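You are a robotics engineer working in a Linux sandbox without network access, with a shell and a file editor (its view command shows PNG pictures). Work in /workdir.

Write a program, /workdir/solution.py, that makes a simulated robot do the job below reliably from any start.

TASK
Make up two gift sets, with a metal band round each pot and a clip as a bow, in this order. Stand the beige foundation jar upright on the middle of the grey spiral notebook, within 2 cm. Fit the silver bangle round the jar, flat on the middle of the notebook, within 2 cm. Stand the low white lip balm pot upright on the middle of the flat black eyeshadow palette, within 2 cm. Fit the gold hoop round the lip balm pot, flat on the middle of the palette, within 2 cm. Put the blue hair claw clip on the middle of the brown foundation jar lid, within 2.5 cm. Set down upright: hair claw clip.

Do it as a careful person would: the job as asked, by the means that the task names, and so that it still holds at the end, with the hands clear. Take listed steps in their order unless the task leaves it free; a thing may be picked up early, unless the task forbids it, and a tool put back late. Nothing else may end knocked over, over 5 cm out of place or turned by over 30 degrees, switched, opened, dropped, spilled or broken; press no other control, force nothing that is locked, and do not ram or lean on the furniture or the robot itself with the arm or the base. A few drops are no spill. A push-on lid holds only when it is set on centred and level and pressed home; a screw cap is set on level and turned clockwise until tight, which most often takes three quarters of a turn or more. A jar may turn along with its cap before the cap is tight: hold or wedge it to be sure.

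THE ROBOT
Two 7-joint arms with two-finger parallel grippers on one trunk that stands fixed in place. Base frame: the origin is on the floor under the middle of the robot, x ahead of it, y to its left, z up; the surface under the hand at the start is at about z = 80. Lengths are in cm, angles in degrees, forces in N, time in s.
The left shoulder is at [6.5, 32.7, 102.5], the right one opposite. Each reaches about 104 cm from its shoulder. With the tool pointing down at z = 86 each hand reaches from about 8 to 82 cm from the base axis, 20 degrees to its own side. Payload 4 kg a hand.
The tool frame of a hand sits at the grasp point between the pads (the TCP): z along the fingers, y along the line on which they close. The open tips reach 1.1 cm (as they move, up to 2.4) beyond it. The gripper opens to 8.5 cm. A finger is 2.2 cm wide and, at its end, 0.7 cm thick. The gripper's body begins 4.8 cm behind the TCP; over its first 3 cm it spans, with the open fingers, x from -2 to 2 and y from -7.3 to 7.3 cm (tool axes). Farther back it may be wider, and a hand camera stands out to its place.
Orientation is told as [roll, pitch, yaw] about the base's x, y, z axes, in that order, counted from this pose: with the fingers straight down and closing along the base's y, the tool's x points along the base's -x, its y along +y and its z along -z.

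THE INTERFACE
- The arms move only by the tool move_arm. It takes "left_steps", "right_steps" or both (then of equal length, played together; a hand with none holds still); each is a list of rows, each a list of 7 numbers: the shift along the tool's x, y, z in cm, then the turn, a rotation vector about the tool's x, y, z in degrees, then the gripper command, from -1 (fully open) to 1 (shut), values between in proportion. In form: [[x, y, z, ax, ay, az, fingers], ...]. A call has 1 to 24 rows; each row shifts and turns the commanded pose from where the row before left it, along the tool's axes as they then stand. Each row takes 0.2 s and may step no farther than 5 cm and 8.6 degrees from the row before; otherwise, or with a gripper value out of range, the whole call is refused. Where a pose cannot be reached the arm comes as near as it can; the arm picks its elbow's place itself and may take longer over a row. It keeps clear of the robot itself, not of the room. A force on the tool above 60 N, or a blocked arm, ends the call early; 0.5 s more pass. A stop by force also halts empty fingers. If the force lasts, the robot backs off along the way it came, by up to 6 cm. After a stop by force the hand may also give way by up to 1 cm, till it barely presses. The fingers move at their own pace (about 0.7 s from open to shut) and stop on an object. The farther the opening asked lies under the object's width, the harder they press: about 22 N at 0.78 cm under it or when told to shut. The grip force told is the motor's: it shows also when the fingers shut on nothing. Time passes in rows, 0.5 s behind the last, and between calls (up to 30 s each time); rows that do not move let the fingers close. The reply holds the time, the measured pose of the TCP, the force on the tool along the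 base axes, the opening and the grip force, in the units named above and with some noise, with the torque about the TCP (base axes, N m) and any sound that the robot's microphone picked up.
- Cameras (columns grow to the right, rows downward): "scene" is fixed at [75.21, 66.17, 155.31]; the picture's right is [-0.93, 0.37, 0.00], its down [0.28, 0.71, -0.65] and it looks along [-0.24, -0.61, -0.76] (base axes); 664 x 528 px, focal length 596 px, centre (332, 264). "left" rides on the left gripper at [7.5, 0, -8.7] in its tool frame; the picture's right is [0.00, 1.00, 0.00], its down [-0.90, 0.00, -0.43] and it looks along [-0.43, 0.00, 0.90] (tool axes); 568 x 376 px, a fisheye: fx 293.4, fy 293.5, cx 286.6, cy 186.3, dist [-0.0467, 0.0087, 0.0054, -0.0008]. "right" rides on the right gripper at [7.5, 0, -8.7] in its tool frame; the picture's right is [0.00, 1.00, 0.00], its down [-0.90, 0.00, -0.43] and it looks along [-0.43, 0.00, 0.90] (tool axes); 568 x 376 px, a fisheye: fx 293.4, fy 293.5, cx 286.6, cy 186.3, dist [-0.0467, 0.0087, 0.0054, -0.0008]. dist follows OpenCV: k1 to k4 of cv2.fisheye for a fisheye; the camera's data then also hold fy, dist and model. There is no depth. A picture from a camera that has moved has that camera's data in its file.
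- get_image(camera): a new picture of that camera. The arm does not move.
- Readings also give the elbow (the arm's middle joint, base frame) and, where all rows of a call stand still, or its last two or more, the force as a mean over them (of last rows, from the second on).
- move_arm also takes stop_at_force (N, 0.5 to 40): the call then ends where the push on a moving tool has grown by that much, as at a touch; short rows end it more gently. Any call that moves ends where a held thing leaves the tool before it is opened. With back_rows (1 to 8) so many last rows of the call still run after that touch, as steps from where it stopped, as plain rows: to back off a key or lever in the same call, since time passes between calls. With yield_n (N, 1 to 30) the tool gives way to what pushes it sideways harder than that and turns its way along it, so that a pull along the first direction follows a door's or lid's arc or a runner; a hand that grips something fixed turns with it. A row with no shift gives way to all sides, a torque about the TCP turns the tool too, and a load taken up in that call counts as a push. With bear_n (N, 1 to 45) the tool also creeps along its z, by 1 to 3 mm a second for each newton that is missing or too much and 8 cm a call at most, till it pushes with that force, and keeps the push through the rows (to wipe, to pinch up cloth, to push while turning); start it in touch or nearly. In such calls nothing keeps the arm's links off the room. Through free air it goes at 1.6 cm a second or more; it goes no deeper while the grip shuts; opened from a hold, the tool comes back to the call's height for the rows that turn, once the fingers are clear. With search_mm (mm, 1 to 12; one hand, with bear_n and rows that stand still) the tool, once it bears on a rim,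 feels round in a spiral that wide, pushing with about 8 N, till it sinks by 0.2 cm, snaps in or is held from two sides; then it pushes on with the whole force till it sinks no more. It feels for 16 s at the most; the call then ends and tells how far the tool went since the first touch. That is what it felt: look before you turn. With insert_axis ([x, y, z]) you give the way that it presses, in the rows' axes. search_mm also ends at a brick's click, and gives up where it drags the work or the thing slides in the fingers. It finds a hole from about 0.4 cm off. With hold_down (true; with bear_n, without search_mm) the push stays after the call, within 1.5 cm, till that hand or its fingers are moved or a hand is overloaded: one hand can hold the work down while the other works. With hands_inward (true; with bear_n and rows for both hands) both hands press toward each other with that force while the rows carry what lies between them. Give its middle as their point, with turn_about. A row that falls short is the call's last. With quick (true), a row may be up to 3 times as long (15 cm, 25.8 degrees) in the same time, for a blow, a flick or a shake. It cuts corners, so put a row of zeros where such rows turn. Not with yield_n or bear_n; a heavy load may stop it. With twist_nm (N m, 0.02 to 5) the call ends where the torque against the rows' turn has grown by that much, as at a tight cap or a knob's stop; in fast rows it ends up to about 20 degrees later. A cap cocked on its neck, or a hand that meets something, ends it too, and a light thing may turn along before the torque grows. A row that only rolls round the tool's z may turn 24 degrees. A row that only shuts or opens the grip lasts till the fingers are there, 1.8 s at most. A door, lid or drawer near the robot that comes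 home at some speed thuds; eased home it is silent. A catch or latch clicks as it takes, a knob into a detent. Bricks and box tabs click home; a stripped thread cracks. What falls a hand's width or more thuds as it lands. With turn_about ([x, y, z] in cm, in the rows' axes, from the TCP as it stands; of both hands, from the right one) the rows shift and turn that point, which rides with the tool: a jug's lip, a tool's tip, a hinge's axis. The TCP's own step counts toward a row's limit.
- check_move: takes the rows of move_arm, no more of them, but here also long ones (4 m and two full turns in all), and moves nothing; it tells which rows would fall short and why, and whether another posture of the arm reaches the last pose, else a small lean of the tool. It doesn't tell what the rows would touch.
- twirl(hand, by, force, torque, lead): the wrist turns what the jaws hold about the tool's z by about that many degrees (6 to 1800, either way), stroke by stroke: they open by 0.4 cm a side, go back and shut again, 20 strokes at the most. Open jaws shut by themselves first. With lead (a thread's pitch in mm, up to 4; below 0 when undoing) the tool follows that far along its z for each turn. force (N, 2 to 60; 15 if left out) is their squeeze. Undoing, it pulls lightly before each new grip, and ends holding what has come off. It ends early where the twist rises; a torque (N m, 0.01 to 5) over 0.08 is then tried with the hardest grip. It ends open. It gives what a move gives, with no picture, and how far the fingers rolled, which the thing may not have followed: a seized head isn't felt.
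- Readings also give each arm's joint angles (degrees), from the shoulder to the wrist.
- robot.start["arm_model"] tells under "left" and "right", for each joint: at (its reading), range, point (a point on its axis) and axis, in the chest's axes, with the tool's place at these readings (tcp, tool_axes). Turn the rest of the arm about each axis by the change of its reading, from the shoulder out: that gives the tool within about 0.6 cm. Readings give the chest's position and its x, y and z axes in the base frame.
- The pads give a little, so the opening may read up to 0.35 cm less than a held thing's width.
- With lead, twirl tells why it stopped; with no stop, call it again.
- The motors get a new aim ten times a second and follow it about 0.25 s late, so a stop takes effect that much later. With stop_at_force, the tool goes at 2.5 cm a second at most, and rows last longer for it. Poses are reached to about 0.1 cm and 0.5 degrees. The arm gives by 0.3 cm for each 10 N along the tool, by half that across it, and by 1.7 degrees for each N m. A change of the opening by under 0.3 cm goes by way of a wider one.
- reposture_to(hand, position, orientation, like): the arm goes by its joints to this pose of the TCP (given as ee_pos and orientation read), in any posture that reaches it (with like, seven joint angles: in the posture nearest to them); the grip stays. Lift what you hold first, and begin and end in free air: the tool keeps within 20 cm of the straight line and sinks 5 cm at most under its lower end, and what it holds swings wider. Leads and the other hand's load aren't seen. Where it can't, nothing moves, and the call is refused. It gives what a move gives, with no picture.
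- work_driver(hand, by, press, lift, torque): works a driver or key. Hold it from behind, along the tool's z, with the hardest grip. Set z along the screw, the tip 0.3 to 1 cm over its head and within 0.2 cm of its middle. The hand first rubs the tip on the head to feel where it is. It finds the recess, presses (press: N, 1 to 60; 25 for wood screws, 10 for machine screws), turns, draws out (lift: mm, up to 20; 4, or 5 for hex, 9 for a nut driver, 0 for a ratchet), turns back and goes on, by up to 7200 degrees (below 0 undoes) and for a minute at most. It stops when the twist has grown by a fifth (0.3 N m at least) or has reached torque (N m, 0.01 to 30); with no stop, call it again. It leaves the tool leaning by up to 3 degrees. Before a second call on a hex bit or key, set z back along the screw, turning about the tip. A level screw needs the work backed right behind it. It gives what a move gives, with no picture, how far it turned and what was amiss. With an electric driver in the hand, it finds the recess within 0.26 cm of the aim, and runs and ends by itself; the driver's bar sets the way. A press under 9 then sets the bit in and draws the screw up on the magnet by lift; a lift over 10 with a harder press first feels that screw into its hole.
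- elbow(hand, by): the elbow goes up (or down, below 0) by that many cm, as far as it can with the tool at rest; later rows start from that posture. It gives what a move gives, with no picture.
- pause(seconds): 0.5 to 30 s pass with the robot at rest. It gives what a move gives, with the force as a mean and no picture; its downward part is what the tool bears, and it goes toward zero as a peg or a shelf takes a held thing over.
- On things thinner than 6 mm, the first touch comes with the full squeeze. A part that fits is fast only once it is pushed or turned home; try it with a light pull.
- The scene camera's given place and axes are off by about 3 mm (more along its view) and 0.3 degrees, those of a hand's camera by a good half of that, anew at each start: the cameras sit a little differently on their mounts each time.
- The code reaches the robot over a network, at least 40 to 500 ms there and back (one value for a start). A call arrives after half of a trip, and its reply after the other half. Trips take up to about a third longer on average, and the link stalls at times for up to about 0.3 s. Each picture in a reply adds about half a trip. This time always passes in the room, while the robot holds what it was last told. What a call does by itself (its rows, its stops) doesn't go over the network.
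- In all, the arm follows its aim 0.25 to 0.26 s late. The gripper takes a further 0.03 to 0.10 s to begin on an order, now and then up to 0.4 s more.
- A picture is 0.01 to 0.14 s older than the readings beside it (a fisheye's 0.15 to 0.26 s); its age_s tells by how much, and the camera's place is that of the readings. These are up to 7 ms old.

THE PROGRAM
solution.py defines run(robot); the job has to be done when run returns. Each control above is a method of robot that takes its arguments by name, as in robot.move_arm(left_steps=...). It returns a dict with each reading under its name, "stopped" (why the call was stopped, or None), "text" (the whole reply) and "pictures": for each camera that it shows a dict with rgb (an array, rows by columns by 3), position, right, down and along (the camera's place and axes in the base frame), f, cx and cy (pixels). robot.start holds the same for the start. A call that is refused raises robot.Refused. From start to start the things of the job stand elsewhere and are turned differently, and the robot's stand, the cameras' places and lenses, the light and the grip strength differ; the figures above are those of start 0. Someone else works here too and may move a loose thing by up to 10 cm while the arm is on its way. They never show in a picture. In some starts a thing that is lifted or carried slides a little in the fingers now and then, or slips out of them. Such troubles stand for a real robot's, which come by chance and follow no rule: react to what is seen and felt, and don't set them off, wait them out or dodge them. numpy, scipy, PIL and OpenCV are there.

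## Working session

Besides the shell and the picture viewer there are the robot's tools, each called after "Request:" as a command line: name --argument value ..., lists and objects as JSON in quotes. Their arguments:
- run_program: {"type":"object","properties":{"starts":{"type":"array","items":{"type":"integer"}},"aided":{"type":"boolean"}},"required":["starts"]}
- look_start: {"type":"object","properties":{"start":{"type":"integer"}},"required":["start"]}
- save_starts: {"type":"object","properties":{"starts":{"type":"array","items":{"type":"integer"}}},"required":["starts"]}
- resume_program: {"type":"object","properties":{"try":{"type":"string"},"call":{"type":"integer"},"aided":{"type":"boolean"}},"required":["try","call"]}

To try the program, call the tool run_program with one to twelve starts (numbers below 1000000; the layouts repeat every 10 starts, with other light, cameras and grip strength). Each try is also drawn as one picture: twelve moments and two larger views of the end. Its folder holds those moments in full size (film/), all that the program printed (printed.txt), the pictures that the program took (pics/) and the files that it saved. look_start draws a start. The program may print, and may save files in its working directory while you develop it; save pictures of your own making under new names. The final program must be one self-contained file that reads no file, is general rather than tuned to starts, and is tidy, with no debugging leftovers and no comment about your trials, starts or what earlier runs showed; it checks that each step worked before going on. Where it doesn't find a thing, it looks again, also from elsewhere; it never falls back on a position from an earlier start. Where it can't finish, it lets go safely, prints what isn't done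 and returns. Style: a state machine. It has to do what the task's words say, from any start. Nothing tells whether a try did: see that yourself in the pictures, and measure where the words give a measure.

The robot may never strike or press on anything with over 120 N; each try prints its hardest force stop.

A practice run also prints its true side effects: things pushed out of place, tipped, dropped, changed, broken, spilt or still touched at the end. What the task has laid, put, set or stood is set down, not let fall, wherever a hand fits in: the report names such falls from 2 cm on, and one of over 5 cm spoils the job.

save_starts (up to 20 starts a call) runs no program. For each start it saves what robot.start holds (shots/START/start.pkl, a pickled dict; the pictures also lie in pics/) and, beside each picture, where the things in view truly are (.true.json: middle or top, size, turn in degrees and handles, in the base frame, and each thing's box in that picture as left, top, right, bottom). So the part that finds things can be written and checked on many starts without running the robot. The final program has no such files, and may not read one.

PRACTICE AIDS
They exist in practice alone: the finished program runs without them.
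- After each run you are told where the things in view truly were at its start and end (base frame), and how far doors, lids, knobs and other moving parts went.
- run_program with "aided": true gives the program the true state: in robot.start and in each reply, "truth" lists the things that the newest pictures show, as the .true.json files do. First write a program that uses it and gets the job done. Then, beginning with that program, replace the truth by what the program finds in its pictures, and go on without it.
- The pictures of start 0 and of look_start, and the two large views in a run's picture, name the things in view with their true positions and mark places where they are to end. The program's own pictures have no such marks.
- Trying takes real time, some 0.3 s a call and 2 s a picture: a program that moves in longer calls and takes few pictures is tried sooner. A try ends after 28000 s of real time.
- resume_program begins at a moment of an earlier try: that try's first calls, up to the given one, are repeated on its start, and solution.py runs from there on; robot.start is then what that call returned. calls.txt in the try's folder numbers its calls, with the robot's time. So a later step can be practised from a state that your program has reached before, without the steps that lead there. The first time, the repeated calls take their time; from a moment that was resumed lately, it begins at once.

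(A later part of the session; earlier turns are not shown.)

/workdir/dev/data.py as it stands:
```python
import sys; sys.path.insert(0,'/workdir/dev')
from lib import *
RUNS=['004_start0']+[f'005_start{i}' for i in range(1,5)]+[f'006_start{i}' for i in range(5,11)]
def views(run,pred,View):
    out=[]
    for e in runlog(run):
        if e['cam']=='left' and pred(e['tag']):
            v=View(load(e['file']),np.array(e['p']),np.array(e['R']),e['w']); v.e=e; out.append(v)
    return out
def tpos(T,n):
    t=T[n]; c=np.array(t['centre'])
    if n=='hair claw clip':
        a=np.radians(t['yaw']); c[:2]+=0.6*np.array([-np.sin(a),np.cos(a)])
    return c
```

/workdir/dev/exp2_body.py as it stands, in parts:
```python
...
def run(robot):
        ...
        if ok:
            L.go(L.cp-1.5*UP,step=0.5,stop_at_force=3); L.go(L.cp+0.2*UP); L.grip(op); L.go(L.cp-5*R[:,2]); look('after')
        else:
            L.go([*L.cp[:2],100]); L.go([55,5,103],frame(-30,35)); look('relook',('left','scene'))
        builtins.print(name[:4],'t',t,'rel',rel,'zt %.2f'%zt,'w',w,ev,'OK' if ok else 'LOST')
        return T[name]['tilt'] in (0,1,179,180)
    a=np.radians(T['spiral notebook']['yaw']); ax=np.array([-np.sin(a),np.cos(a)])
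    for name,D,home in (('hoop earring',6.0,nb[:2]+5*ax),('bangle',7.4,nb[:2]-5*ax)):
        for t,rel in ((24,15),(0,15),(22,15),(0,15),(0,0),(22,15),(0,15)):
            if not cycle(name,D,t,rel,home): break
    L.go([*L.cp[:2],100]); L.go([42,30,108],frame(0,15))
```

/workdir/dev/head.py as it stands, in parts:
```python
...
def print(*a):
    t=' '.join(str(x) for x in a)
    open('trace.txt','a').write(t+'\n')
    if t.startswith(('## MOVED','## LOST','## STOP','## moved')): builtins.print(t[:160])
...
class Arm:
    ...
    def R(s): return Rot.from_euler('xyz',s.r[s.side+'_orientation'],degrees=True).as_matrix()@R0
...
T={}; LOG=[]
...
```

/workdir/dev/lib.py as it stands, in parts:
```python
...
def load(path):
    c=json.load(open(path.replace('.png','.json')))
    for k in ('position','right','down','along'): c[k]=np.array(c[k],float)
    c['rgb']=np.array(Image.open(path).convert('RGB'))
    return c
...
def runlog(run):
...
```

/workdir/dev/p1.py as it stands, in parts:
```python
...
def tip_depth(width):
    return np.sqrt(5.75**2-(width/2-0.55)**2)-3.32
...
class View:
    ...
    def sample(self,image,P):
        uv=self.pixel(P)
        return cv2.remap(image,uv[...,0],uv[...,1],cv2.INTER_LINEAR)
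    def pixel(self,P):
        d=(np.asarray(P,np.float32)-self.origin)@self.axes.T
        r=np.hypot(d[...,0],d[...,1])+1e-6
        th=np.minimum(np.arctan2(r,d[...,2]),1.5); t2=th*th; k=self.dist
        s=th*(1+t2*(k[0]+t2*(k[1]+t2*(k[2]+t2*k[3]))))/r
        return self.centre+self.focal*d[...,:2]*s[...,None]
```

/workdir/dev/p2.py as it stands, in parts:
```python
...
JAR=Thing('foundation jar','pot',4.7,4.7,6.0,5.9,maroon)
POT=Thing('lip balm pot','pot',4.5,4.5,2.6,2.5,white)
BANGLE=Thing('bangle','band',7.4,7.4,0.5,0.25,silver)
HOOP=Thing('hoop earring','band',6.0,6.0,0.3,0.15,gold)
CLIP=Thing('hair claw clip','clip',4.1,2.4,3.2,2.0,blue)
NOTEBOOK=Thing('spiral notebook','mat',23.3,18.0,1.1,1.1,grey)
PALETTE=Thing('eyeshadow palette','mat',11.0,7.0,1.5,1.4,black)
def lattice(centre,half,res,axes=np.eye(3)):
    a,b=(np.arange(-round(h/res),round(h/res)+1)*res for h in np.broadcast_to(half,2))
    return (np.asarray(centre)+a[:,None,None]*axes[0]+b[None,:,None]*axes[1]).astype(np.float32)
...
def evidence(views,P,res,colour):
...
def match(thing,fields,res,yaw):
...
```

View /workdir/v/a.png

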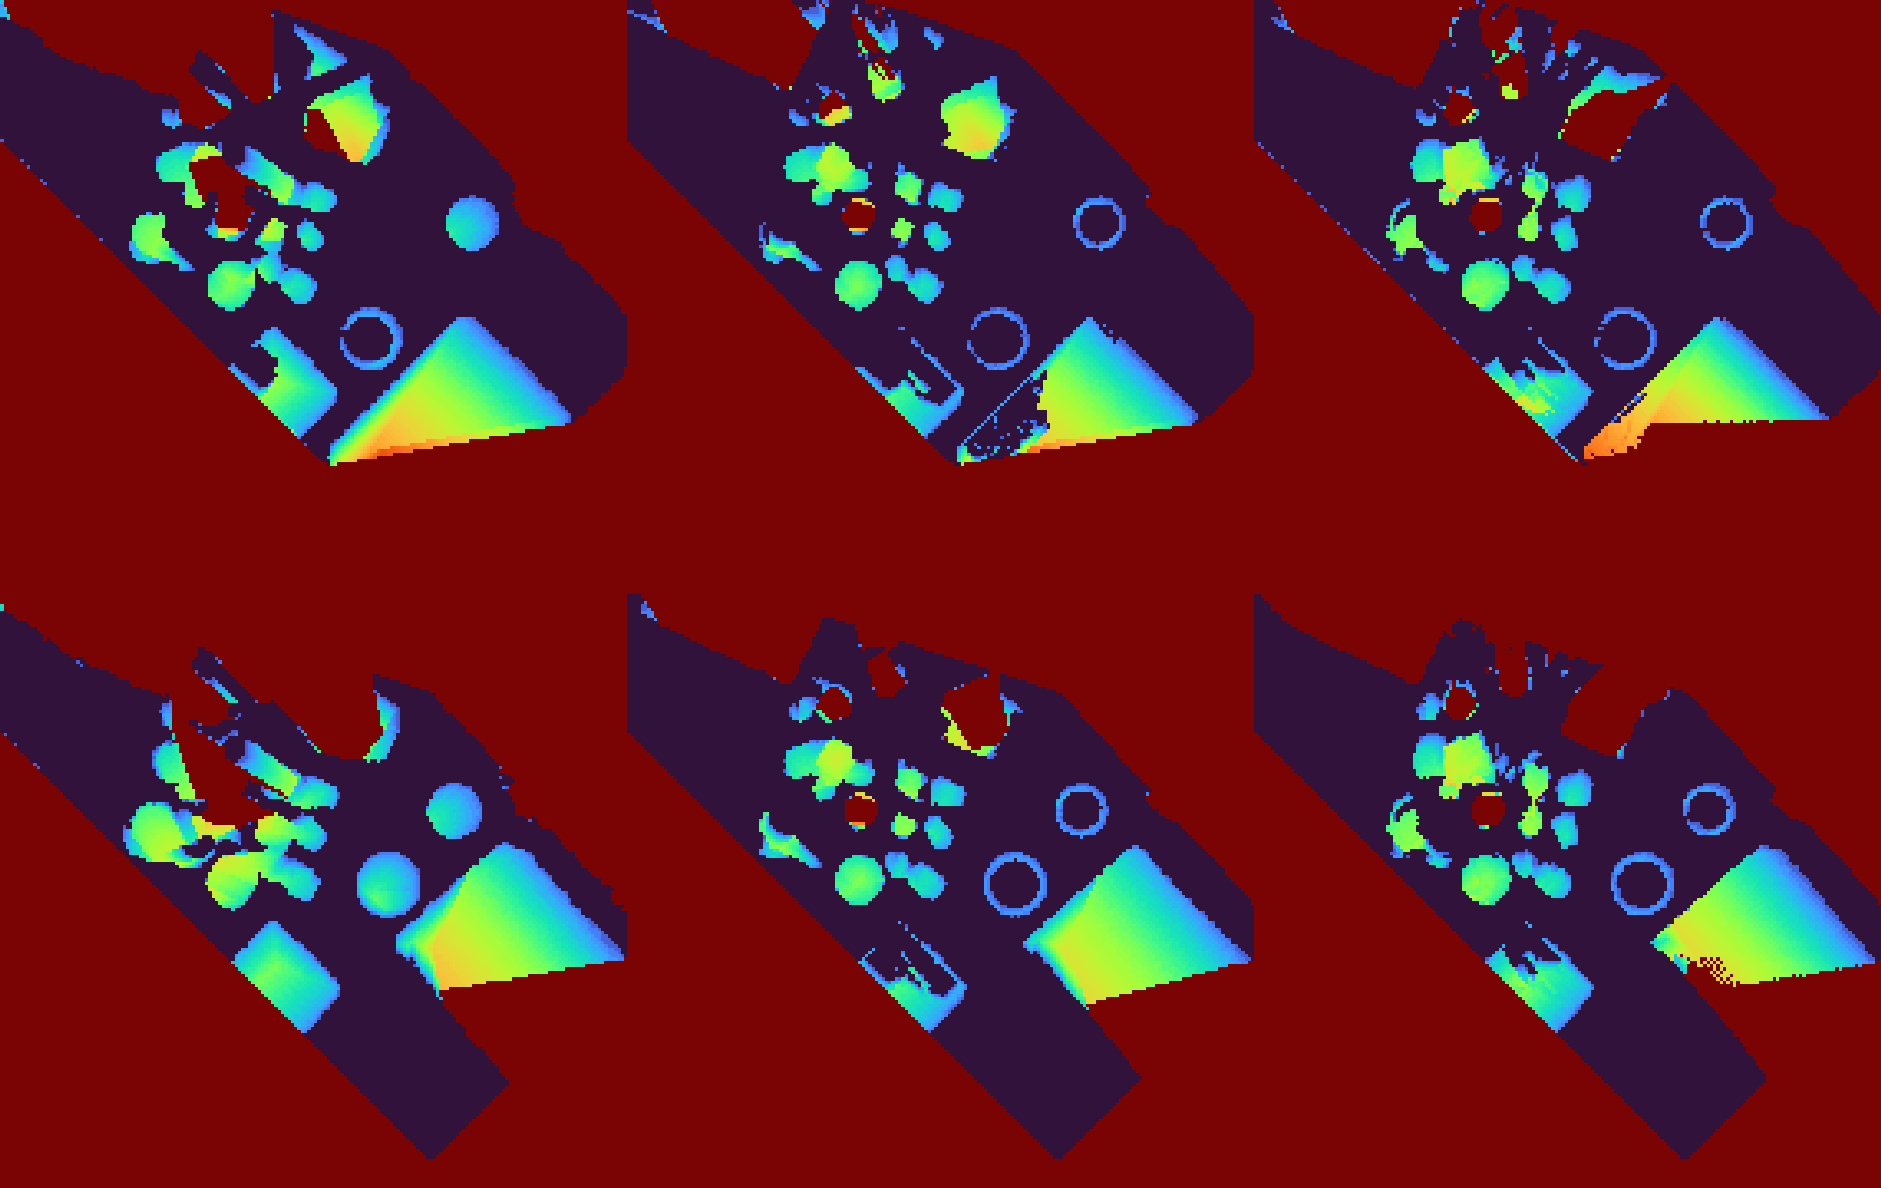

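```bash
cd /workdir; cat > dev/t_loc.py <<'E'
import sys,time; sys.path.insert(0,'dev')
from data import *
from p2 import *
def score(th,e,i,o):
    if th is CLIP: return i-o
    if th is POT: return e*i
    if th.form=='band': return e
    if th is JAR: return e*(0.5+0.5*i)+0.2*(i-o)
    return (e+0.3)*(i-0.5*o)/1.3
TH={t.name:t for t in (JAR,POT,BANGLE,HOOP,CLIP,NOTEBOOK,PALETTE)}
def fit(th,V,c,base,yaw0):
    res=0.15 if th.form=='mat' else 0.06
    P=lattice([*np.round(c[:2]),base+th.face],np.hypot(th.length,th.width)/2+3.5,res); F=evidence(V,P,res,th.colour); best=(-9,)
    near=np.linalg.norm(P[...,:2]-c[:2],axis=-1)<2
    for yaw in ([0] if th.form in('pot','band') else yaw0+np.arange(-30,31,5) if th is CLIP else yaw0+np.arange(-3,4,1)):
        m=match(th,F,res,yaw); s=np.where(near,score(th,*m),-9); k=np.unravel_index(s.argmax(),s.shape)
        if s[k]>best[0]: best=(s[k],P[k][:2]-c[:2],yaw-yaw0,[q[k] for q in m])
    return best
jobs=[('hover',n,n) for n in list(TH)[:5]]+[('pre',n,n) for n in list(TH)[:5]]+[('after',n,n) for n in list(TH)[:5]]+[(t,a,b) for t in('high','over') for a,b in (('foundation jar','spiral notebook'),('bangle','foundation jar'),('lip balm pot','eyeshadow palette'),('hoop earring','lip balm pot'),('hair claw clip','foundation jar'))]+[('over','bangle','bangle'),('over','hoop earring','hoop earring')]
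logs={r:runlog(r) for r in RUNS}
for tag,a,b in jobs:
    out=[]
    for r in RUNS:
        es=[e for e in logs[r] if e['tag']==tag+' '+a and e['cam']=='left']
        if not es: continue
        e=es[-1]
        if b not in [t['name'] for t in e['seen']] and TH[b].form!='mat': continue
        v=View(load(e['file']),np.array(e['p']),np.array(e['R']),e['w']); t=e['truth'][b]
        if t['tilt'] not in (0,1,2,179,180): continue
        s,d,dy,m=fit(TH[b],[v],tpos(e['truth'],b),t['foot_top_z'][0],t['yaw']+(90 if b=='spiral notebook' else 0))
        out.append('%.2f(%+.1f,%+.1f%s)'%(s,*d,'' if TH[b].form in('pot','band') else ',%d'%dy))
    print(tag,a.split()[-1],b.split()[-1],*out,flush=True)
E
time python dev/t_loc.py
```

```text
hover jar jar 0.46(-0.0,+0.0) 0.54(+0.1,-0.1) 0.56(+0.1,-0.1) 0.58(-0.0,-0.2) 0.55(+0.3,+0.1) 0.53(+0.1,-0.2) 0.58(+0.0,-0.0) 0.58(-0.1,-0.1) 0.50(+0.0,+0.1) 0.55(+0.1,-0.1) 0.56(+0.0,-0.2)
hover pot pot 0.26(-0.0,+0.1) 0.45(+0.1,-0.0) 0.42(+0.1,-0.1) 0.41(-0.0,-0.2) 0.47(+0.3,+0.1) 0.31(+0.2,-0.2) 0.49(+0.1,+0.0) 0.53(-0.1,-0.0) 0.31(+0.1,+0.1) 0.36(+0.1,-0.1) 0.44(+0.0,-0.1)
hover bangle bangle 0.58(-0.0,+0.1) 0.47(+0.1,+0.1) 0.47(+0.1,+0.0) 0.40(+0.2,-0.0) 0.58(+0.3,+0.2) 0.46(+0.3,+0.1) 0.69(+0.1,-0.0) 0.63(-0.1,-0.1) 0.56(-0.0,+0.2) 0.52(+0.1,-0.0)
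hover earring earring 0.65(-0.0,+0.1) 0.48(+0.1,-0.1) 0.49(+0.2,-0.0) 0.44(+0.2,-0.0) 0.37(-0.1,+0.3) 0.56(+0.3,+0.0) 0.73(+0.1,+0.1) 0.68(+0.0,-0.1) 0.37(-0.4,+0.2) 0.63(+0.2,+0.0) 0.58(+0.1,-0.0)
hover clip clip 0.50(+0.1,+0.2,-5) 0.74(+0.1,-0.0,-5) 0.70(+0.0,+0.1,5) 0.64(-0.0,+0.2,5) 0.69(-0.1,+0.3,5) 0.49(-0.0,+0.4,5) 0.70(+0.0,+0.1,-5) 0.70(+0.2,+0.1,-5) 0.62(-0.1,+0.0,-5) 0.70(+0.1,+0.2,-5) 0.69(+0.1,+0.2,-5)
pre jar jar 0.73(-0.0,+0.1) 0.67(+0.0,-0.1) 0.68(+0.1,-0.1) 0.62(-0.0,-0.2) 0.73(+0.3,+0.1) 0.72(+0.1,-0.3) 0.75(-0.0,-0.0) 0.72(-0.2,-0.0) 0.74(+0.0,+0.2) 0.72(+0.1,-0.2) 0.73(+0.0,-0.2)
pre pot pot 0.54(-0.0,+0.1) 0.48(-0.2,-0.1) 0.48(+0.0,-0.2) 0.46(-0.3,-0.2) 0.44(+0.3,+0.1) 0.46(+0.1,-0.3) 0.53(+0.0,+0.0) 0.49(-0.2,-0.0) 0.49(+0.0,+0.1) 0.49(+0.1,-0.2) 0.48(-0.0,-0.2)
pre bangle bangle 0.66(-0.1,+0.1) 0.51(+0.0,-0.0) 0.49(+0.0,-0.0) 0.47(+0.3,-0.5) 0.55(+0.2,+0.2) 0.47(+0.2,+0.1) 0.61(+0.0,-0.0) 0.55(-0.1,-0.2) 0.52(-0.1,+0.2) 0.51(+0.1,-0.0)
pre earring earring 0.72(-0.1,-0.0) 0.44(+0.0,+0.0) 0.49(+0.2,+0.0) 0.44(+0.1,+0.0) 0.44(-0.6,+0.2) 0.57(+0.2,+0.1) 0.71(-0.0,+0.0) 0.70(-0.0,-0.1) 0.41(-0.6,+0.2) 0.54(+0.2,+0.0) 0.53(+0.1,-0.0)
pre clip clip 0.75(+0.1,+0.1,0) 0.75(+0.2,+0.0,0) 0.70(+0.1,+0.2,-5) 0.63(+0.1,+0.2,-5) 0.68(-0.1,+0.3,-5) 0.71(+0.1,+0.4,-5) 0.70(+0.1,+0.1,-5) 0.72(+0.2,+0.1,0) 0.75(+0.0,+0.0,0) 0.72(+0.1,+0.3,-5) 0.66(+0.1,+0.3,-5)
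after jar jar 0.98(-0.0,+0.0) 0.84(+0.0,-0.1) 0.90(+0.1,-0.1) 0.78(+0.0,-0.1) 0.90(+0.3,+0.2) 0.92(+0.3,-0.1) 0.97(-0.0,+0.0) 0.96(+0.0,-0.1) 0.94(-0.0,+0.2) 0.90(+0.2,-0.1) 0.91(+0.1,-0.1)
after pot pot 0.56(-0.0,+0.1) 0.81(+0.0,-0.1) 0.80(+0.0,-0.1) 0.79(-0.0,-0.1) 0.78(+0.3,+0.1) 0.79(+0.2,-0.1) 0.81(+0.1,-0.1) 0.81(-0.1,-0.1) 0.80(+0.1,+0.2) 0.84(+0.1,-0.1) 0.84(-0.0,-0.1)
after bangle bangle 0.45(+0.1,+0.1) 0.46(+0.1,-0.0) 0.33(-0.5,+0.5) 0.34(+0.1,+0.0) 0.38(+0.3,-0.0) 0.35(-0.7,+0.6) 0.38(-0.1,-0.6) 0.37(+0.0,+0.1) 0.36(-0.4,+0.3)
after earring earring 0.61(+0.2,-0.1) 0.39(+0.0,-0.1) 0.35(+0.4,+0.0) 0.37(+0.3,-0.2) 0.38(-0.0,+0.6) 0.38(+0.5,+0.1) 0.40(+0.1,-0.1) 0.39(+0.1,-0.1)
after clip clip 0.53(+0.1,+0.0,-5) 0.70(+0.1,-0.1,-5) 0.62(+0.1,-0.1,-5) 0.63(+0.0,-0.1,0) 0.65(+0.4,+0.2,-5) 0.52(+0.3,-0.1,-5) 0.66(+0.1,-0.0,0) 0.63(-0.1,-0.1,0) 0.65(-0.0,+0.1,-5) 0.69(+0.2,-0.1,0) 0.63(+0.1,-0.1,-5)
high jar notebook 0.47(+0.1,-0.3,0) 0.44(+0.2,-0.1,0) 0.16(-1.6,+0.2,0) 0.28(+0.5,-0.1,-1) 0.44(+0.2,-0.0,0) 0.36(-1.6,+0.3,0) 0.50(+0.2,-0.2,0) 0.46(+0.1,+0.2,0) 0.47(+0.2,-0.1,-1) 0.46(+0.1,-0.2,0)
high bangle jar 0.84(+0.0,-0.1) 0.86(+0.1,-0.1) 0.79(+0.1,-0.1) 0.87(+0.3,-0.1) 0.97(-0.0,+0.0) 0.97(+0.0,-0.1) 0.94(-0.0,+0.2) 0.93(+0.1,-0.1)
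high pot palette 0.11(-0.2,+0.1,3) 0.20(-0.1,-0.1,0) 0.11(+0.0,+0.0,-1) 0.09(+0.2,+0.0,0) 0.10(+0.2,-0.1,1) 0.18(-0.1,+0.0,0) 0.09(-0.1,-0.1,0) 0.08(+0.0,+0.3,0) 0.12(+0.0,+0.0,0) 0.16(-0.1,-0.0,1)
high earring pot 0.79(+0.1,-0.0) 0.79(+0.1,-0.0) 0.64(+0.1,+0.2) 0.80(+0.3,+0.2) 0.79(+0.0,+0.0) 0.63(-0.1,+0.1) 0.77(+0.2,-0.0)
high clip jar 0.44(+0.1,-0.1) 0.33(+0.1,-0.1) 0.34(+0.1,-0.0) 0.51(+0.3,+0.2) 0.35(+0.3,-0.1) 0.33(+0.0,-0.5) 0.41(+0.0,-0.2) 0.40(+0.0,+0.2) 0.50(+0.2,-0.1) 0.35(+0.1,-0.1)
over jar notebook 0.00(+1.5,-0.8,1) 0.52(+0.1,-0.3,0) 0.52(+0.0,-0.2,0) 0.14(-0.9,-0.6,1) 0.40(+0.4,-0.0,-1) 0.49(+0.2,-0.2,0) 0.36(-0.7,-0.5,1) 0.55(+0.2,-0.2,0) 0.49(+0.1,+0.2,0) 0.50(+0.0,-0.1,0) 0.51(+0.1,-0.2,0)
over bangle jar 0.98(-0.0,+0.0) 0.79(+0.0,-0.1) 0.86(+0.1,-0.1) 0.74(+0.1,-0.2) 0.87(+0.3,-0.1) 0.98(-0.0,+0.0) 1.01(-0.1,-0.1) 0.97(-0.0,+0.2) 0.89(+0.1,-0.1)
over pot palette 0.11(-0.2,+0.1,2) 0.23(+0.2,-0.1,0) 0.28(-0.1,-0.1,1) 0.25(+0.0,+0.0,-1) 0.25(+0.4,+0.2,0) 0.23(+0.2,-0.1,0) 0.26(-0.1,-0.2,0) 0.26(-0.3,-0.1,1) 0.20(+0.0,+0.1,0) 0.24(+0.2,+0.0,-1) 0.32(+0.1,-0.0,-1)
over earring pot 0.66(+0.0,+0.1) 0.61(+0.1,-0.1) 0.56(+0.1,-0.0) 0.63(+0.1,-0.0) 0.58(+0.2,+0.2) 0.79(+0.2,+0.1) 0.53(+0.0,+0.0) 0.54(+0.2,-0.0)
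over clip jar 0.33(+1.2,-0.7) 0.32(+1.1,-0.7) 0.31(+1.1,-1.0) 0.30(+1.0,-0.8) 0.39(+0.3,+0.2) 0.30(+1.2,-0.8) 0.35(+1.1,-0.8) 0.32(+1.1,-0.7) 0.26(-0.0,+0.2) 0.36(+0.2,-0.1) 0.31(+0.1,-0.1)
over bangle bangle 0.55(+0.0,+0.2) 0.42(-0.0,-0.2) 0.38(+0.3,-0.2) 0.42(+0.1,-0.2) 0.44(+0.3,-0.1) 0.51(-0.0,+0.0) 0.53(-0.1,-0.1) 0.53(-0.1,+0.2) 0.45(+0.2,-0.2)
over earring earring 0.23(+0.2,-0.1) 0.39(-0.1,-0.1) 0.43(+0.2,-0.2) 0.41(+0.3,+0.1) 0.47(+0.3,+0.2) 0.46(+0.3,+0.1) 0.55(-0.1,+0.0) 0.42(+0.2,+0.0)
real	1m37.341s
user	1m34.939s
sys	0m1.958s
```

```bash
cd /workdir; python - <<'E'
import sys; sys.path.insert(0,'dev')
from data import *
from p2 import *
rows=[]
for r in ['005_start4','006_start8','006_start6']:
    v=views(r,lambda t:t=='hover hoop earring',View)[0]; e=v.e; p=np.array(e['p']); R=np.array(e['R']); w=e['w']; z=tip_depth(w)
    S=5; im=cv2.resize((v.rgb[205:315,150:420]**0.7*255).astype(np.uint8),None,fx=S,fy=S,interpolation=cv2.INTER_CUBIC)
    for s in(1,-1):
        pts=np.array([[-1.1,s*w/2,z-3.75],[-1.1,s*w/2,z],[1.1,s*w/2,z],[1.1,s*(w/2+0.75),z],[1.1,s*(w/2+0.75),z-3.75]])
        P=np.concatenate([np.linspace(a,b,8) for a,b in zip(pts,pts[1:])])
        for q in (v.pixel(p+P@R.T)-[150,205]+0.5)*S: cv2.circle(im,tuple(np.round(q).astype(int).tolist()),2,(255,0,0),-1)
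    v=views(r,lambda t:t=='survey',View)[4]; t=v.e['truth']['spiral notebook']; a=np.radians(t['yaw']); ax=np.array([[np.cos(a),np.sin(a),0],[-np.sin(a),np.cos(a),0]])
    o=(v.sample(v.rgb,lattice([*t['centre'][:2],81.1],13.7,0.05,ax))*255).astype(np.uint8)
    for d in(-9,9): cv2.line(o,(0,274+int(d*20)),(548,274+int(d*20)),(255,0,0),1)
    for d in(-11.65,11.65): cv2.line(o,(274+int(d*20),0),(274+int(d*20),548),(255,0,0),1)
    rows.append(np.hstack([im[:549],o]))
Image.fromarray(np.vstack(rows)).save('v/a.png')
E
```

```text
(no output)
```

View /workdir/v/a.png

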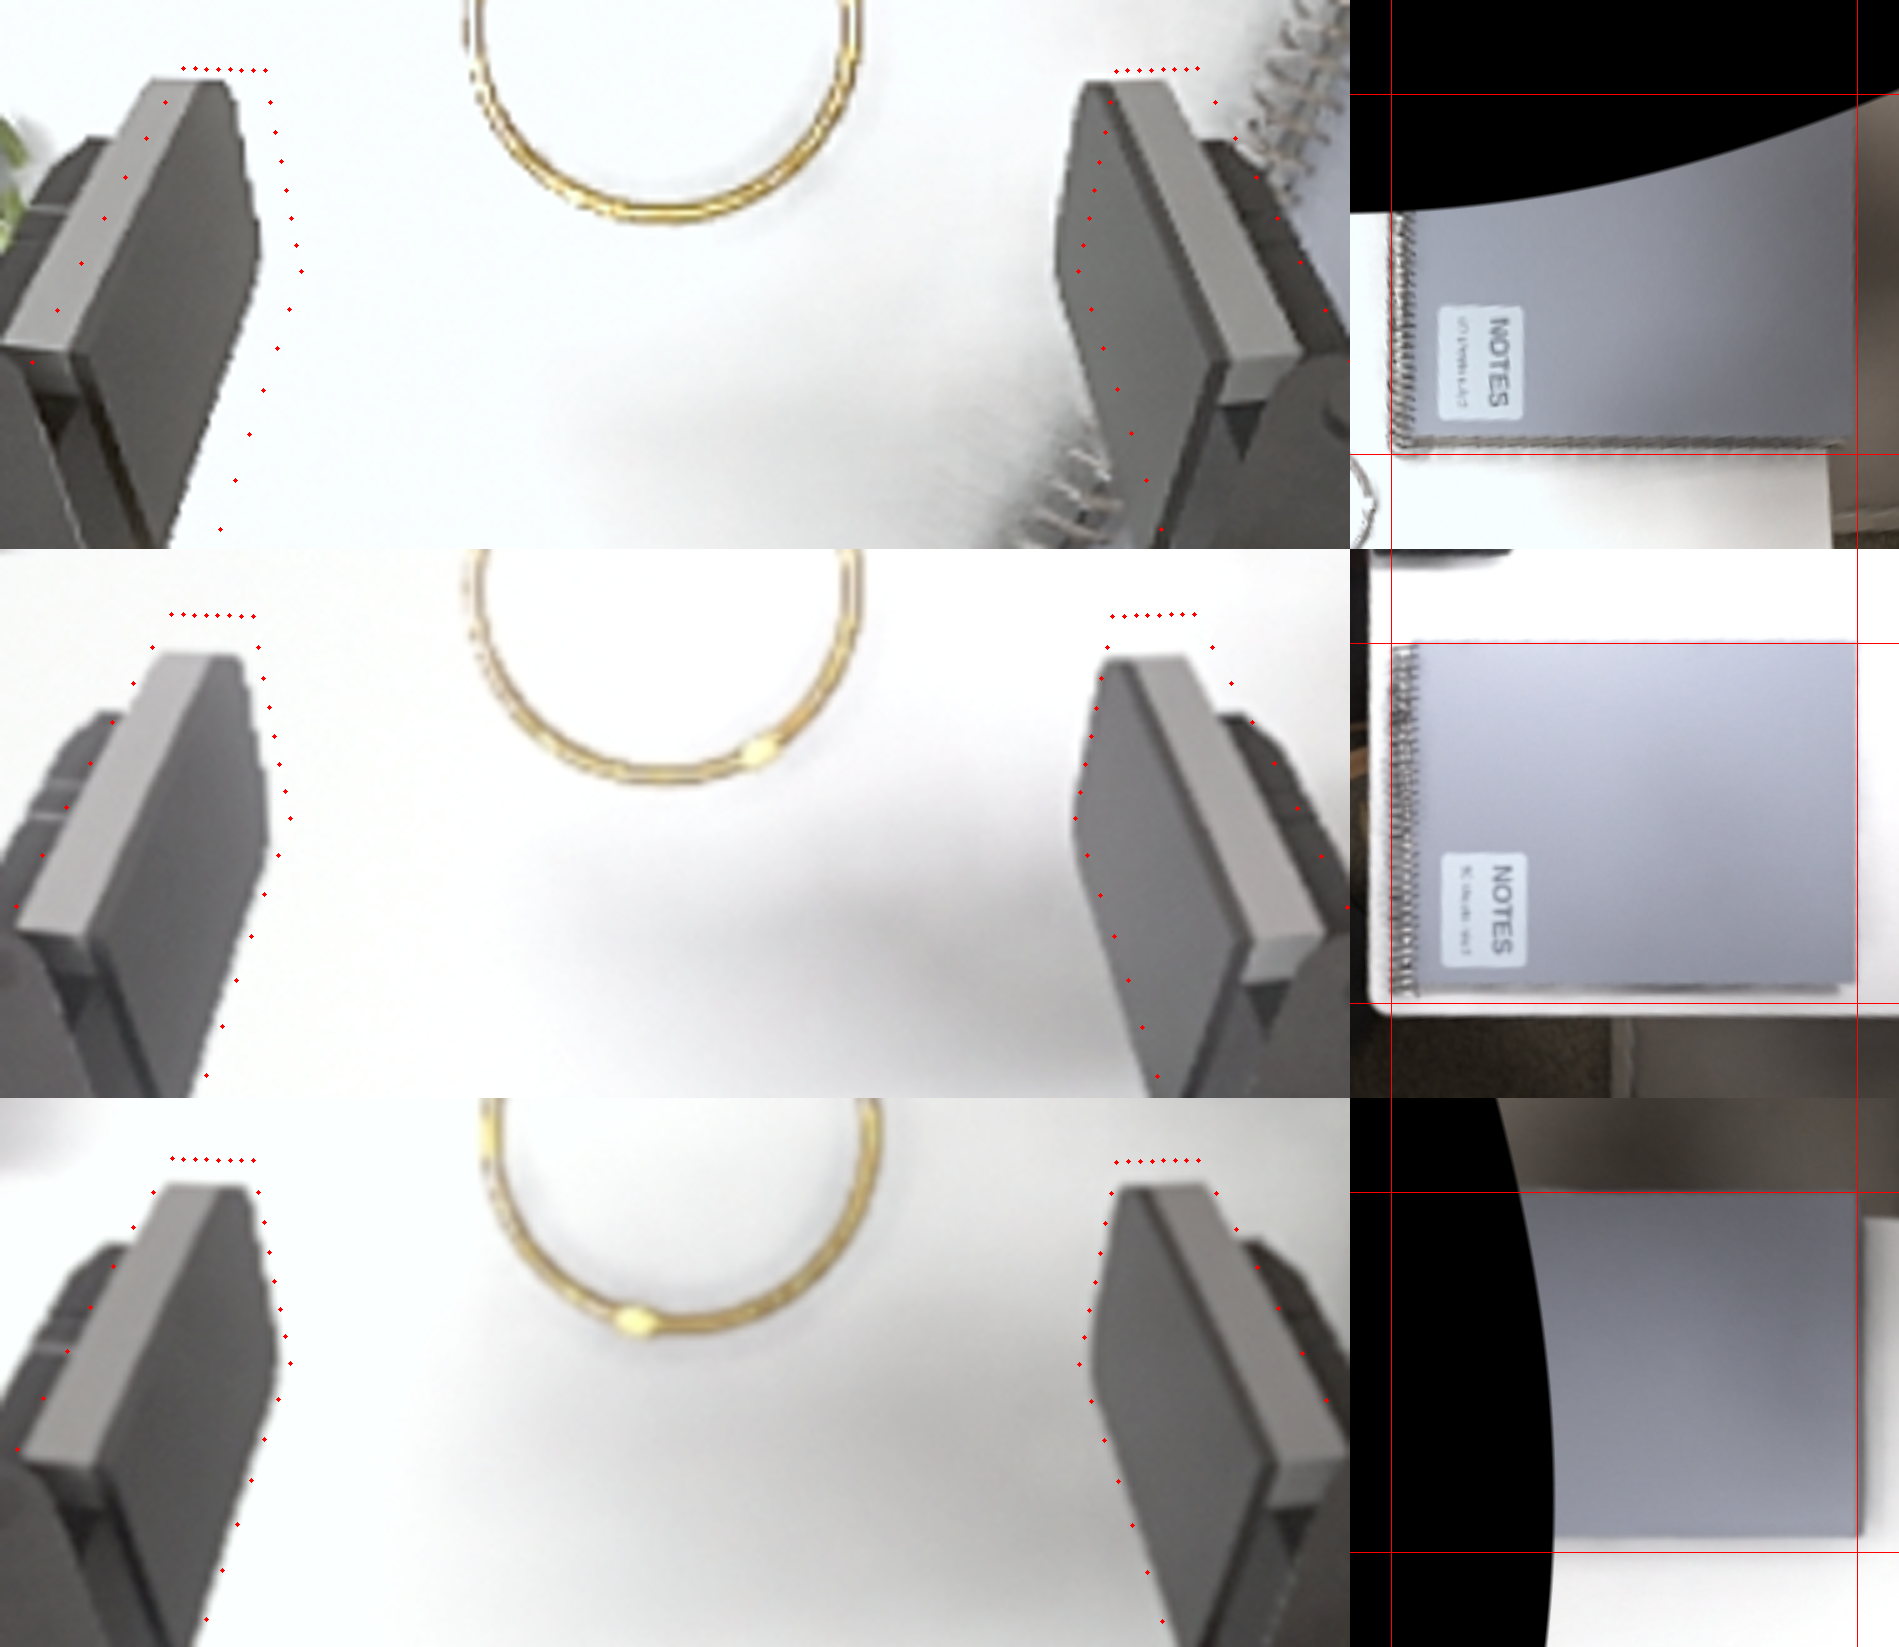

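```bash
cd /workdir; cat > dev/t_cal.py <<'E'
import sys,time; sys.path.insert(0,'dev')
from data import *
from p2 import *
def finger_cal(V,dy=0.0,dz=0.2):
    a=np.arange(-0.6,0.61,0.04); D=np.stack(np.meshgrid(a,a,a,indexing='ij'),-1).reshape(-1,1,3); tot=0
    for v in V:
        e=v.e; p=np.array(e['p']); R=np.array(e['R']); y=e['w']/2+dy; z=tip_depth(e['w']); pts=[];nrm=[]
        for s in(1,-1):
            for x in np.linspace(-0.9,0.6,6): pts.append([x,s*y,z]); nrm.append([0,-s,0])
            for d in np.linspace(0.4,2.5,4): pts.append([-1.1,s*y,z-d]); nrm.append([0,-s,0])
            for d in np.linspace(0.2,0.6,6): pts.append([1.1,s*(y+d),z-dz]); nrm.append([1,0,0])
        pts=np.array(pts);nrm=np.array(nrm)*0.05; l=v.rgb.mean(-1)
        tot=tot+np.maximum(v.sample(l,p+(pts+nrm-D)@R.T)-v.sample(l,p+(pts-nrm-D)@R.T),0).mean(1)
    w=np.maximum(tot-0.93*tot.max(),0); return (w@D[:,0])/w.sum(),tot.max()/len(V)
TH={t.name:t for t in (JAR,POT,BANGLE,HOOP)}
def fit(th,V,c,base):
    res=0.04
    P=lattice([*c[:2],base+th.face],th.width/2+1.5,res); F=evidence(V,P,res,th.colour)
    near=np.linalg.norm(P[...,:2]-c[:2],axis=-1)<0.6
    s=np.where(near,match(th,F,res,0)[0],-9); k=np.unravel_index(s.argmax(),s.shape); return P[k][:2]-c[:2],s[k]
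for r in RUNS:
    V=views(r,lambda t:True,View)
    d1,s1=finger_cal([v for v in V if v.e['tag'].startswith('survey')]); d2,s2=finger_cal([v for v in V if v.e['tag'].startswith('hover')][:4])
    A=[];b=[]
    for v in V:
        tg=v.e['tag'].split(' ',1)
        if tg[0] in('hover','pre','after') and tg[1] in TH and (tg[0]!='after' or TH[tg[1]].form=='pot'):
            th=TH[tg[1]]; t=v.e['truth'][th.name]
            if t['tilt'] not in(0,180) or (th.form=='band' and t['centre'][2]>80.4): continue
            c=np.array(t['centre']); base=t['foot_top_z'][0]; e,s=fit(th,[v],c,base); R=np.array(v.e['R'])
            ray=np.array([*c[:2],base+th.face])-v.origin; J=np.array([[1,0,-ray[0]/ray[2]],[0,1,-ray[1]/ray[2]]])@R
            A.append(J); b.append(-e)
    A=np.vstack(A);b=np.concatenate(b); d=np.linalg.solve(A.T@A+0.05*np.eye(3),A.T@b)
    rms=lambda x: np.sqrt(np.mean((A@x-b)**2))
    print(r,'truth',np.round(d,2),'survey',np.round(d1,2),round(s1,2),'hover',np.round(d2,2),round(s2,2),'rms none %.3f best %.3f survey %.3f hover %.3f'%(rms(0*d),rms(d),rms(d1),rms(d2)),flush=True)
E
time python dev/t_cal.py
```

```text
004_start0 truth [-0.01  0.04  0.13] survey [-0.03  0.08  0.28] 0.2 hover [-0.01  0.04  0.29] 0.31 rms none 0.062 best 0.036 survey 0.065 hover 0.075
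005_start1 truth [-0.15 -0.02  0.11] survey [ 0.14 -0.04 -0.24] 0.14 hover [ 0.08 -0.02 -0.13] 0.34 rms none 0.083 best 0.068 survey 0.082 hover 0.083
005_start2 truth [-0.06  0.02 -0.12] survey [ 0.07  0.03 -0.21] 0.15 hover [ 0.04  0.   -0.19] 0.43 rms none 0.097 best 0.047 survey 0.063 hover 0.060
005_start3 truth [ 0.04 -0.09 -0.39] survey [ 0.11 -0.04 -0.26] 0.13 hover [ 0.1  -0.08 -0.23] 0.32 rms none 0.191 best 0.124 survey 0.159 hover 0.158
005_start4 truth [-0.07  0.3  -0.03] survey [-0.06  0.31  0.03] 0.16 hover [-0.07  0.29  0.05] 0.39 rms none 0.237 best 0.086 survey 0.090 hover 0.092
006_start5 truth [-0.21  0.13 -0.08] survey [ 0.03  0.2  -0.29] 0.15 hover [-0.1   0.11 -0.12] 0.35 rms none 0.191 best 0.061 survey 0.100 hover 0.082
006_start6 truth [-0.05  0.02  0.01] survey [0.05 0.04 0.07] 0.13 hover [-0.07 -0.03  0.22] 0.34 rms none 0.046 best 0.035 survey 0.092 hover 0.084
006_start7 truth [-0.1  -0.11  0.09] survey [-0.08 -0.12  0.1 ] 0.14 hover [-0.02 -0.15  0.12] 0.38 rms none 0.094 best 0.034 survey 0.037 hover 0.073
006_start8 truth [0.09 0.12 0.08] survey [0.17 0.1  0.07] 0.12 hover [0.15 0.11 0.15] 0.33 rms none 0.128 best 0.043 survey 0.063 hover 0.076
006_start9 truth [-0.15  0.08 -0.05] survey [-0.04  0.06 -0.09] 0.11 hover [-0.06  0.06 -0.08] 0.26 rms none 0.132 best 0.045 survey 0.071 hover 0.066
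006_start10 truth [ 0.08 -0.02 -0.46] survey [-0.07  0.02 -0.07] 0.14 hover [-0.06 -0.03 -0.07] 0.34 rms none 0.168 best 0.100 survey 0.126 hover 0.124
real	2m1.815s
user	1m58.813s
sys	0m2.588s
```

```bash
cd /workdir; python - <<'E'
import sys,pickle; sys.path.insert(0,'dev')
from data import *
out=[]
for r in RUNS+['007_start8','007_start9']:
    prev=None
    for e in runlog(r):
        tg=e['tag'].split(' ',1)
        if len(tg)>1 and tg[1] in('bangle','hoop earring'):
            if tg[0]=='pre': prev=e['truth'][tg[1]]
            if tg[0]=='lifted' and prev and prev['tilt']==0:
                D=7.4 if tg[1]=='bangle' else 6.0
                R=np.array(e['R']); h=np.degrees(np.arctan2(R[0,1],-R[1,1]))
                if e['w']>D-0.4: out.append((abs((h-prev['yaw']+15)%30-15),abs((h-e['truth'][tg[1]]['yaw']+15)%30-15),e['w']-D,tg[1][:4]))
for o in sorted(out): print('%.0f -> %.0f  %.2f %s'%o,end=' | ')
print()
for s in range(10):
    st=pickle.load(open(f'shots/{s}/start.pkl','rb')); print(s,st['left_ee_pos'],st['left_orientation'],st['right_ee_pos'],st['right_orientation'],st['left_width'])
E
grep -h "stopped in row" runs/008_start8/trace.txt | head -1 | cut -c100-; grep -c . runs/008_start8/calls.txt
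```

```text
0 -> 0  -0.01 hoop | 1 -> 1  0.01 hoop | 1 -> 1  0.00 hoop | 2 -> 2  0.04 bang | 2 -> 2  0.00 hoop | 4 -> 4  0.00 bang | 6 -> 6  -0.05 bang | 6 -> 6  -0.09 hoop | 7 -> 8  -0.12 hoop | 9 -> 9  -0.20 hoop | 10 -> 10  -0.14 hoop | 11 -> 11  -0.17 hoop | 11 -> 12  -0.17 hoop | 11 -> 11  -0.14 bang | 11 -> 11  -0.16 bang | 12 -> 12  -0.14 bang | 12 -> 13  -0.19 bang | 13 -> 14  -0.22 bang | 13 -> 13  -0.19 hoop | 13 -> 13  -0.21 bang | 14 -> 14  -0.20 bang | 14 -> 14  -0.21 bang | 14 -> 15  -0.21 hoop | 14 -> 14  -0.23 bang | 15 -> 15  -0.19 bang | 
0 [42.54, 33.9, 106.21] [0.0, -0.1, 0.1] [45.01, -9.44, 108.5] [0.0, 0.0, 0.0] 8.5
1 [40.28, 36.47, 113.66] [0.0, 0.0, 0.1] [45.25, -8.25, 111.9] [0.0, 0.0, 0.0] 8.55
2 [37.77, 26.17, 113.39] [0.0, 0.0, 0.0] [43.78, -14.08, 107.06] [0.0, 0.0, 0.0] 8.51
3 [44.23, 31.61, 112.99] [0.0, -0.1, 0.1] [44.79, -10.31, 104.59] [0.0, 0.0, 0.0] 8.52
4 [47.38, 26.65, 106.11] [0.0, 0.0, 0.0] [45.34, -7.47, 107.81] [0.0, 0.0, 0.0] 8.52
5 [45.04, 30.43, 106.27] [0.0, 0.0, 0.0] [44.25, -12.54, 105.54] [0.0, 0.0, 0.0] 8.54
6 [24.52, 62.23, 108.57] [0.0, 0.0, 0.0] [44.6, -11.11, 104.44] [0.0, 0.0, 0.0] 8.54
7 [40.76, 36.0, 110.2] [0.0, -0.1, 0.1] [45.23, -8.26, 112.49] [0.0, 0.0, 0.0] 8.54
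8 [42.34, 34.15, 106.78] [0.0, -0.1, 0.1] [37.32, -4.7, 103.87] [0.0, 0.0, 0.0] 8.55
9 [44.46, 31.27, 106.84] [0.0, -0.1, 0.0] [45.18, -8.55, 111.01] [0.0, 0.0, 0.0] 8.52
 [0.2, 0.4, 0.3] w 7.25 0.6 stopped in row 4 (left hand): the force on the tool changed by as much as was asked; the commanded pose now li []
266
```

```bash
cd /workdir; sed -e 's/for t,rel in ((24,15),(0,15),(22,15),(0,15),(0,0),(22,15),(0,15)):/for t,rel in ((24,15),(20,8),(20,-8),(12,8),(12,-4),(20,4),(0,4),(0,-8),(12,0),(20,0)):/' dev/exp2_body.py > dev/exp3_body.py; cat dev/head.py dev/exp3_body.py > solution.py; grep -c "(20,-8)" solution.py
```

```text
1
```

Request:
run_program --starts '[2,3]' --aided true

```text
start 2: the program ran to its end; ended at 405 s after 346 calls; force stops 0; side effects: none; picture: runs/009_start2/film.png
truly, at the start (base frame, cm): foundation jar middle [77.0, 30.3, 82.8], turned -120.0 degrees; spiral notebook middle [52.0, -5.2, 80.7], turned -135.0 degrees; bangle middle [71.0, 3.4, 80.2], turned 124.0 degrees; lip balm pot middle [75.1, 25.7, 81.1], turned -125.0 degrees; eyeshadow palette middle [57.6, 9.8, 80.4], turned -46.0 degrees; hoop earring middle [80.5, -0.9, 80.2], turned 22.0 degrees; hair claw clip middle [70.1, 13.1, 81.6], turned -125.0 degrees; foundation jar lid middle [77.0, 30.3, 84.7], turned -120.0 degrees; notebook cover middle [52.7, -5.3, 81.0], turned to -0.0 degrees (shut 0.0, open 180.0); eyeshadow palette lid middle [57.6, 9.8, 81.3], turned to -0.0 degrees (shut 0.0, open 120.0); perfume bottle cap middle [70.7, 20.9, 85.9], turned -120.0 degrees
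truly, at the end (base frame, cm): foundation jar middle [77.0, 30.3, 82.8], turned -120.0 degrees; spiral notebook middle [52.0, -5.2, 80.7], turned -135.0 degrees; bangle middle [48.4, -1.5, 81.3], turned 124.0 degrees; lip balm pot middle [75.1, 25.7, 81.1], turned -125.0 degrees; eyeshadow palette middle [57.6, 9.8, 80.4], turned -46.0 degrees; hoop earring middle [55.9, -8.3, 81.2], turned 22.0 degrees; hair claw clip middle [70.1, 13.1, 81.6], turned -125.0 degrees; foundation jar lid middle [77.0, 30.3, 84.7], turned -120.0 degrees; eyeshadow palette lid middle [57.6, 9.8, 81.3], turned to -0.0 degrees (shut 0.0, open 120.0); perfume bottle cap middle [70.7, 20.9, 85.9], turned -120.0 degrees; perfume bottle middle [70.7, 20.9, 83.1], turned -120.0 degrees; hair cream tube middle [79.2, 20.8, 96.7], turned -117.0 degrees; lip balm pot lid middle [75.1, 25.7, 82.1], turned -125.0 degrees; notebook cover middle [52.7, -5.3, 81.0], turned to -0.0 degrees (shut 0.0, open 180.0); hair claw clip middle [72.4, 16.5, 81.2], turned -147.0 degrees; hair claw jaw middle [71.1, 12.3, 81.4], turned to -0.0 degrees (shut 0.0, open 50.0)
truly, parts that move: notebook cover turns from 0 (shut) to 180 (open) degrees: -0 at the start, -0 to -0 on the way, -0 at the end; eyeshadow palette lid turns from 0 (shut) to 120 (open) degrees: -0 at the start, -0 to -0 on the way, -0 at the end; hair claw jaw turns from 0 (shut) to 50 (open) degrees: -0 at the start, -0 to -0 on the way, -0 at the end; hair claw jaw turns from 0 (shut) to 50 (open) degrees: -0 at the start, -0 to -0 on the way, -0 at the end; hair claw jaw turns from 0 (shut) to 50 (open) degrees: -0 at the start, -0 to -0 on the way, -0 at the end; hair claw jaw turns from 0 (shut) to 50 (open) degrees: -0 at the start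, -0 to -0 on the way, -0 at the end; hair claw jaw turns from 0 (shut) to 50 (open) degrees: -0 at the start, -0 to -0 on the way, -0 at the end; trinket box lid turns from 0 (shut) to 110 (open) degrees: 21.8 at the start, 21.8 to 21.8 on the way, 21.8 at the end
hoop t 24 rel 15 zt -0.02 w 5.83 [] OK
hoop t 20 rel 8 zt -0.04 w 5.84 [(1, 5.84, 20)] OK
hoop t 20 rel -8 zt -0.04 w 4.53 [(1, 4.53, 0)] LOST
hoop t 12 rel 8 zt -0.03 w 4.59 [(1, 4.59, 0)] LOST
hoop t 12 rel -4 zt -0.04 w 6.0 [] OK
hoop t 20 rel 4 zt 0.00 w 4.49 [(1, 4.49, 0)] LOST
hoop t 0 rel 4 zt -0.01 w 5.98 [] OK
hoop t 0 rel -8 zt -0.17 w 5.93 [] OK
hoop t 12 rel 0 zt -0.02 w 6.0 [] OK
hoop t 20 rel 0 zt -0.03 w 4.55 [(1, 4.55, 0)] LOST
bang t 24 rel 15 zt 0.00 w 7.21 [] OK
bang t 20 rel 8 zt -0.01 w 7.3 [] OK
bang t 20 rel -8 zt -0.02 w 7.36 [] OK
bang t 12 rel 8 zt -0.03 w 7.28 [] OK
bang t 12 rel -4 zt -0.04 w 7.45 [] OK
bang t 20 rel 4 zt -0.03 w 7.44 [] OK
bang t 0 rel 4 zt -0.03 w 7.41 [] OK
bang t 0 rel -8 zt 0.01 w 7.35 [] OK
bang t 12 rel 0 zt -0.02 w 7.42 [] OK
bang t 20 rel 0 zt -0.04 w 7.43 [] OK

start 3: the program ran to its end; ended at 387 s after 358 calls; force stops 0; side effects: none; picture: runs/009_start3/film.png
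truly, at the start (base frame, cm): foundation jar middle [73.5, 33.9, 82.8], turned -120.0 degrees; spiral notebook middle [54.3, -7.5, 80.7], turned 48.0 degrees; bangle middle [60.5, 8.9, 80.2], turned 22.0 degrees; lip balm pot middle [71.6, 29.3, 81.1], turned -125.0 degrees; eyeshadow palette middle [55.5, 18.0, 80.4], turned -135.0 degrees; hoop earring middle [74.5, -0.4, 80.2], turned 15.0 degrees; hair claw clip middle [66.6, 16.6, 81.6], turned -125.0 degrees; foundation jar lid middle [73.5, 33.9, 84.7], turned -120.0 degrees; notebook cover middle [53.6, -7.4, 81.0], turned to -0.0 degrees (shut 0.0, open 180.0); perfume bottle cap middle [67.2, 24.4, 85.9], turned -120.0 degrees; eyeshadow palette lid middle [55.5, 18.0, 81.3], turned to -0.0 degrees (shut 0.0, open 120.0); hair cream tube middle [75.7, 24.4, 96.7], turned -117.0 degrees; perfume bottle middle [67.2, 24.4, 83.1], turned -120.0 degrees; lip balm pot lid middle [71.6, 29.3, 82.1], turned -125.0 degrees; hair claw jaw middle [67.6, 15.8, 81.4], turned to -0.0 degrees (shut 0.0, open 50.0); hair claw clip middle [68.9, 20.0, 81.2], turned -147.0 degrees
truly, at the end (base frame, cm): foundation jar middle [73.5, 33.9, 82.8], turned -120.0 degrees; spiral notebook middle [54.4, -7.5, 80.7], turned 48.0 degrees; bangle middle [58.0, -10.8, 81.3], turned 22.0 degrees; lip balm pot middle [71.6, 29.3, 81.1], turned -125.0 degrees; eyeshadow palette middle [55.5, 18.0, 80.4], turned -135.0 degrees; hoop earring middle [50.1, -5.2, 81.2], turned 16.0 degrees; hair claw clip middle [66.6, 16.6, 81.6], turned -125.0 degrees; foundation jar lid middle [73.5, 33.9, 84.7], turned -120.0 degrees; eyeshadow palette lid middle [55.5, 18.0, 81.3], turned to -0.0 degrees (shut 0.0, open 120.0); perfume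 bottle cap middle [67.2, 24.4, 85.9], turned -120.0 degrees; perfume bottle middle [67.2, 24.4, 83.1], turned -120.0 degrees; hair cream tube middle [75.7, 24.4, 96.7], turned -117.0 degrees; lip balm pot lid middle [71.6, 29.3, 82.1], turned -125.0 degrees; hair claw clip middle [68.9, 20.0, 81.2], turned -147.0 degrees; hair claw jaw middle [67.6, 15.8, 81.4], turned to -0.0 degrees (shut 0.0, open 50.0); hair claw jaw middle [69.4, 19.1, 80.9], turned to -0.0 degrees (shut 0.0, open 50.0)
truly, parts that move: notebook cover turns from 0 (shut) to 180 (open) degrees: -0 at the start, -0 to -0 on the way, -0 at the end; eyeshadow palette lid turns from 0 (shut) to 120 (open) degrees: -0 at the start, -0 to -0 on the way, -0 at the end; hair claw jaw turns from 0 (shut) to 50 (open) degrees: -0 at the start, -0 to -0 on the way, -0 at the end; hair claw jaw turns from 0 (shut) to 50 (open) degrees: -0 at the start, -0 to -0 on the way, -0 at the end; hair claw jaw turns from 0 (shut) to 50 (open) degrees: -0 at the start, -0 to -0 on the way, -0 at the end; hair claw jaw turns from 0 (shut) to 50 (open) degrees: -0 at the start, -0 to -0 on the way, -0 at the end; hair claw jaw turns from 0 (shut) to 50 (open) degrees: -0 at the start, -0 to -0 on the way, -0 at the end; trinket box lid turns from 0 (shut) to 110 (open) degrees: 21.8 at the start, 21.8 to 21.8 on the way, 21.8 at the end
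hoop t 24 rel 15 zt 0.02 w 5.81 [] OK
hoop t 20 rel 8 zt -0.02 w 5.83 [(1, 5.83, 42)] OK
hoop t 20 rel -8 zt -0.05 w 5.87 [] OK
hoop t 12 rel 8 zt -0.01 w 4.51 [(1, 4.51, 0)] LOST
hoop t 12 rel -4 zt -0.05 w 4.47 [(1, 4.47, 0)] LOST
hoop t 20 rel 4 zt -0.02 w 4.48 [(1, 4.48, 0)] LOST
hoop t 0 rel 4 zt -0.04 w 6.02 [] OK
hoop t 0 rel -8 zt -0.03 w 5.97 [] OK
hoop t 12 rel 0 zt -0.01 w 6.0 [] OK
hoop t 20 rel 0 zt 0.04 w 4.49 [(1, 4.49, 0)] LOST
bang t 24 rel 15 zt 0.00 w 7.19 [] OK
bang t 20 rel 8 zt -0.03 w 7.27 [(1, 7.27, 39)] OK
bang t 20 rel -8 zt -0.03 w 7.31 [] OK
bang t 12 rel 8 zt -0.03 w 7.32 [] OK
bang t 12 rel -4 zt -0.03 w 7.46 [] OK
bang t 20 rel 4 zt -0.01 w 7.4 [] OK
bang t 0 rel 4 zt -0.04 w 7.43 [] OK
bang t 0 rel -8 zt -0.01 w 7.35 [] OK
bang t 12 rel 0 zt -0.03 w 7.44 [] OK
bang t 20 rel 0 zt -0.03 w 7.43 [] OK
```

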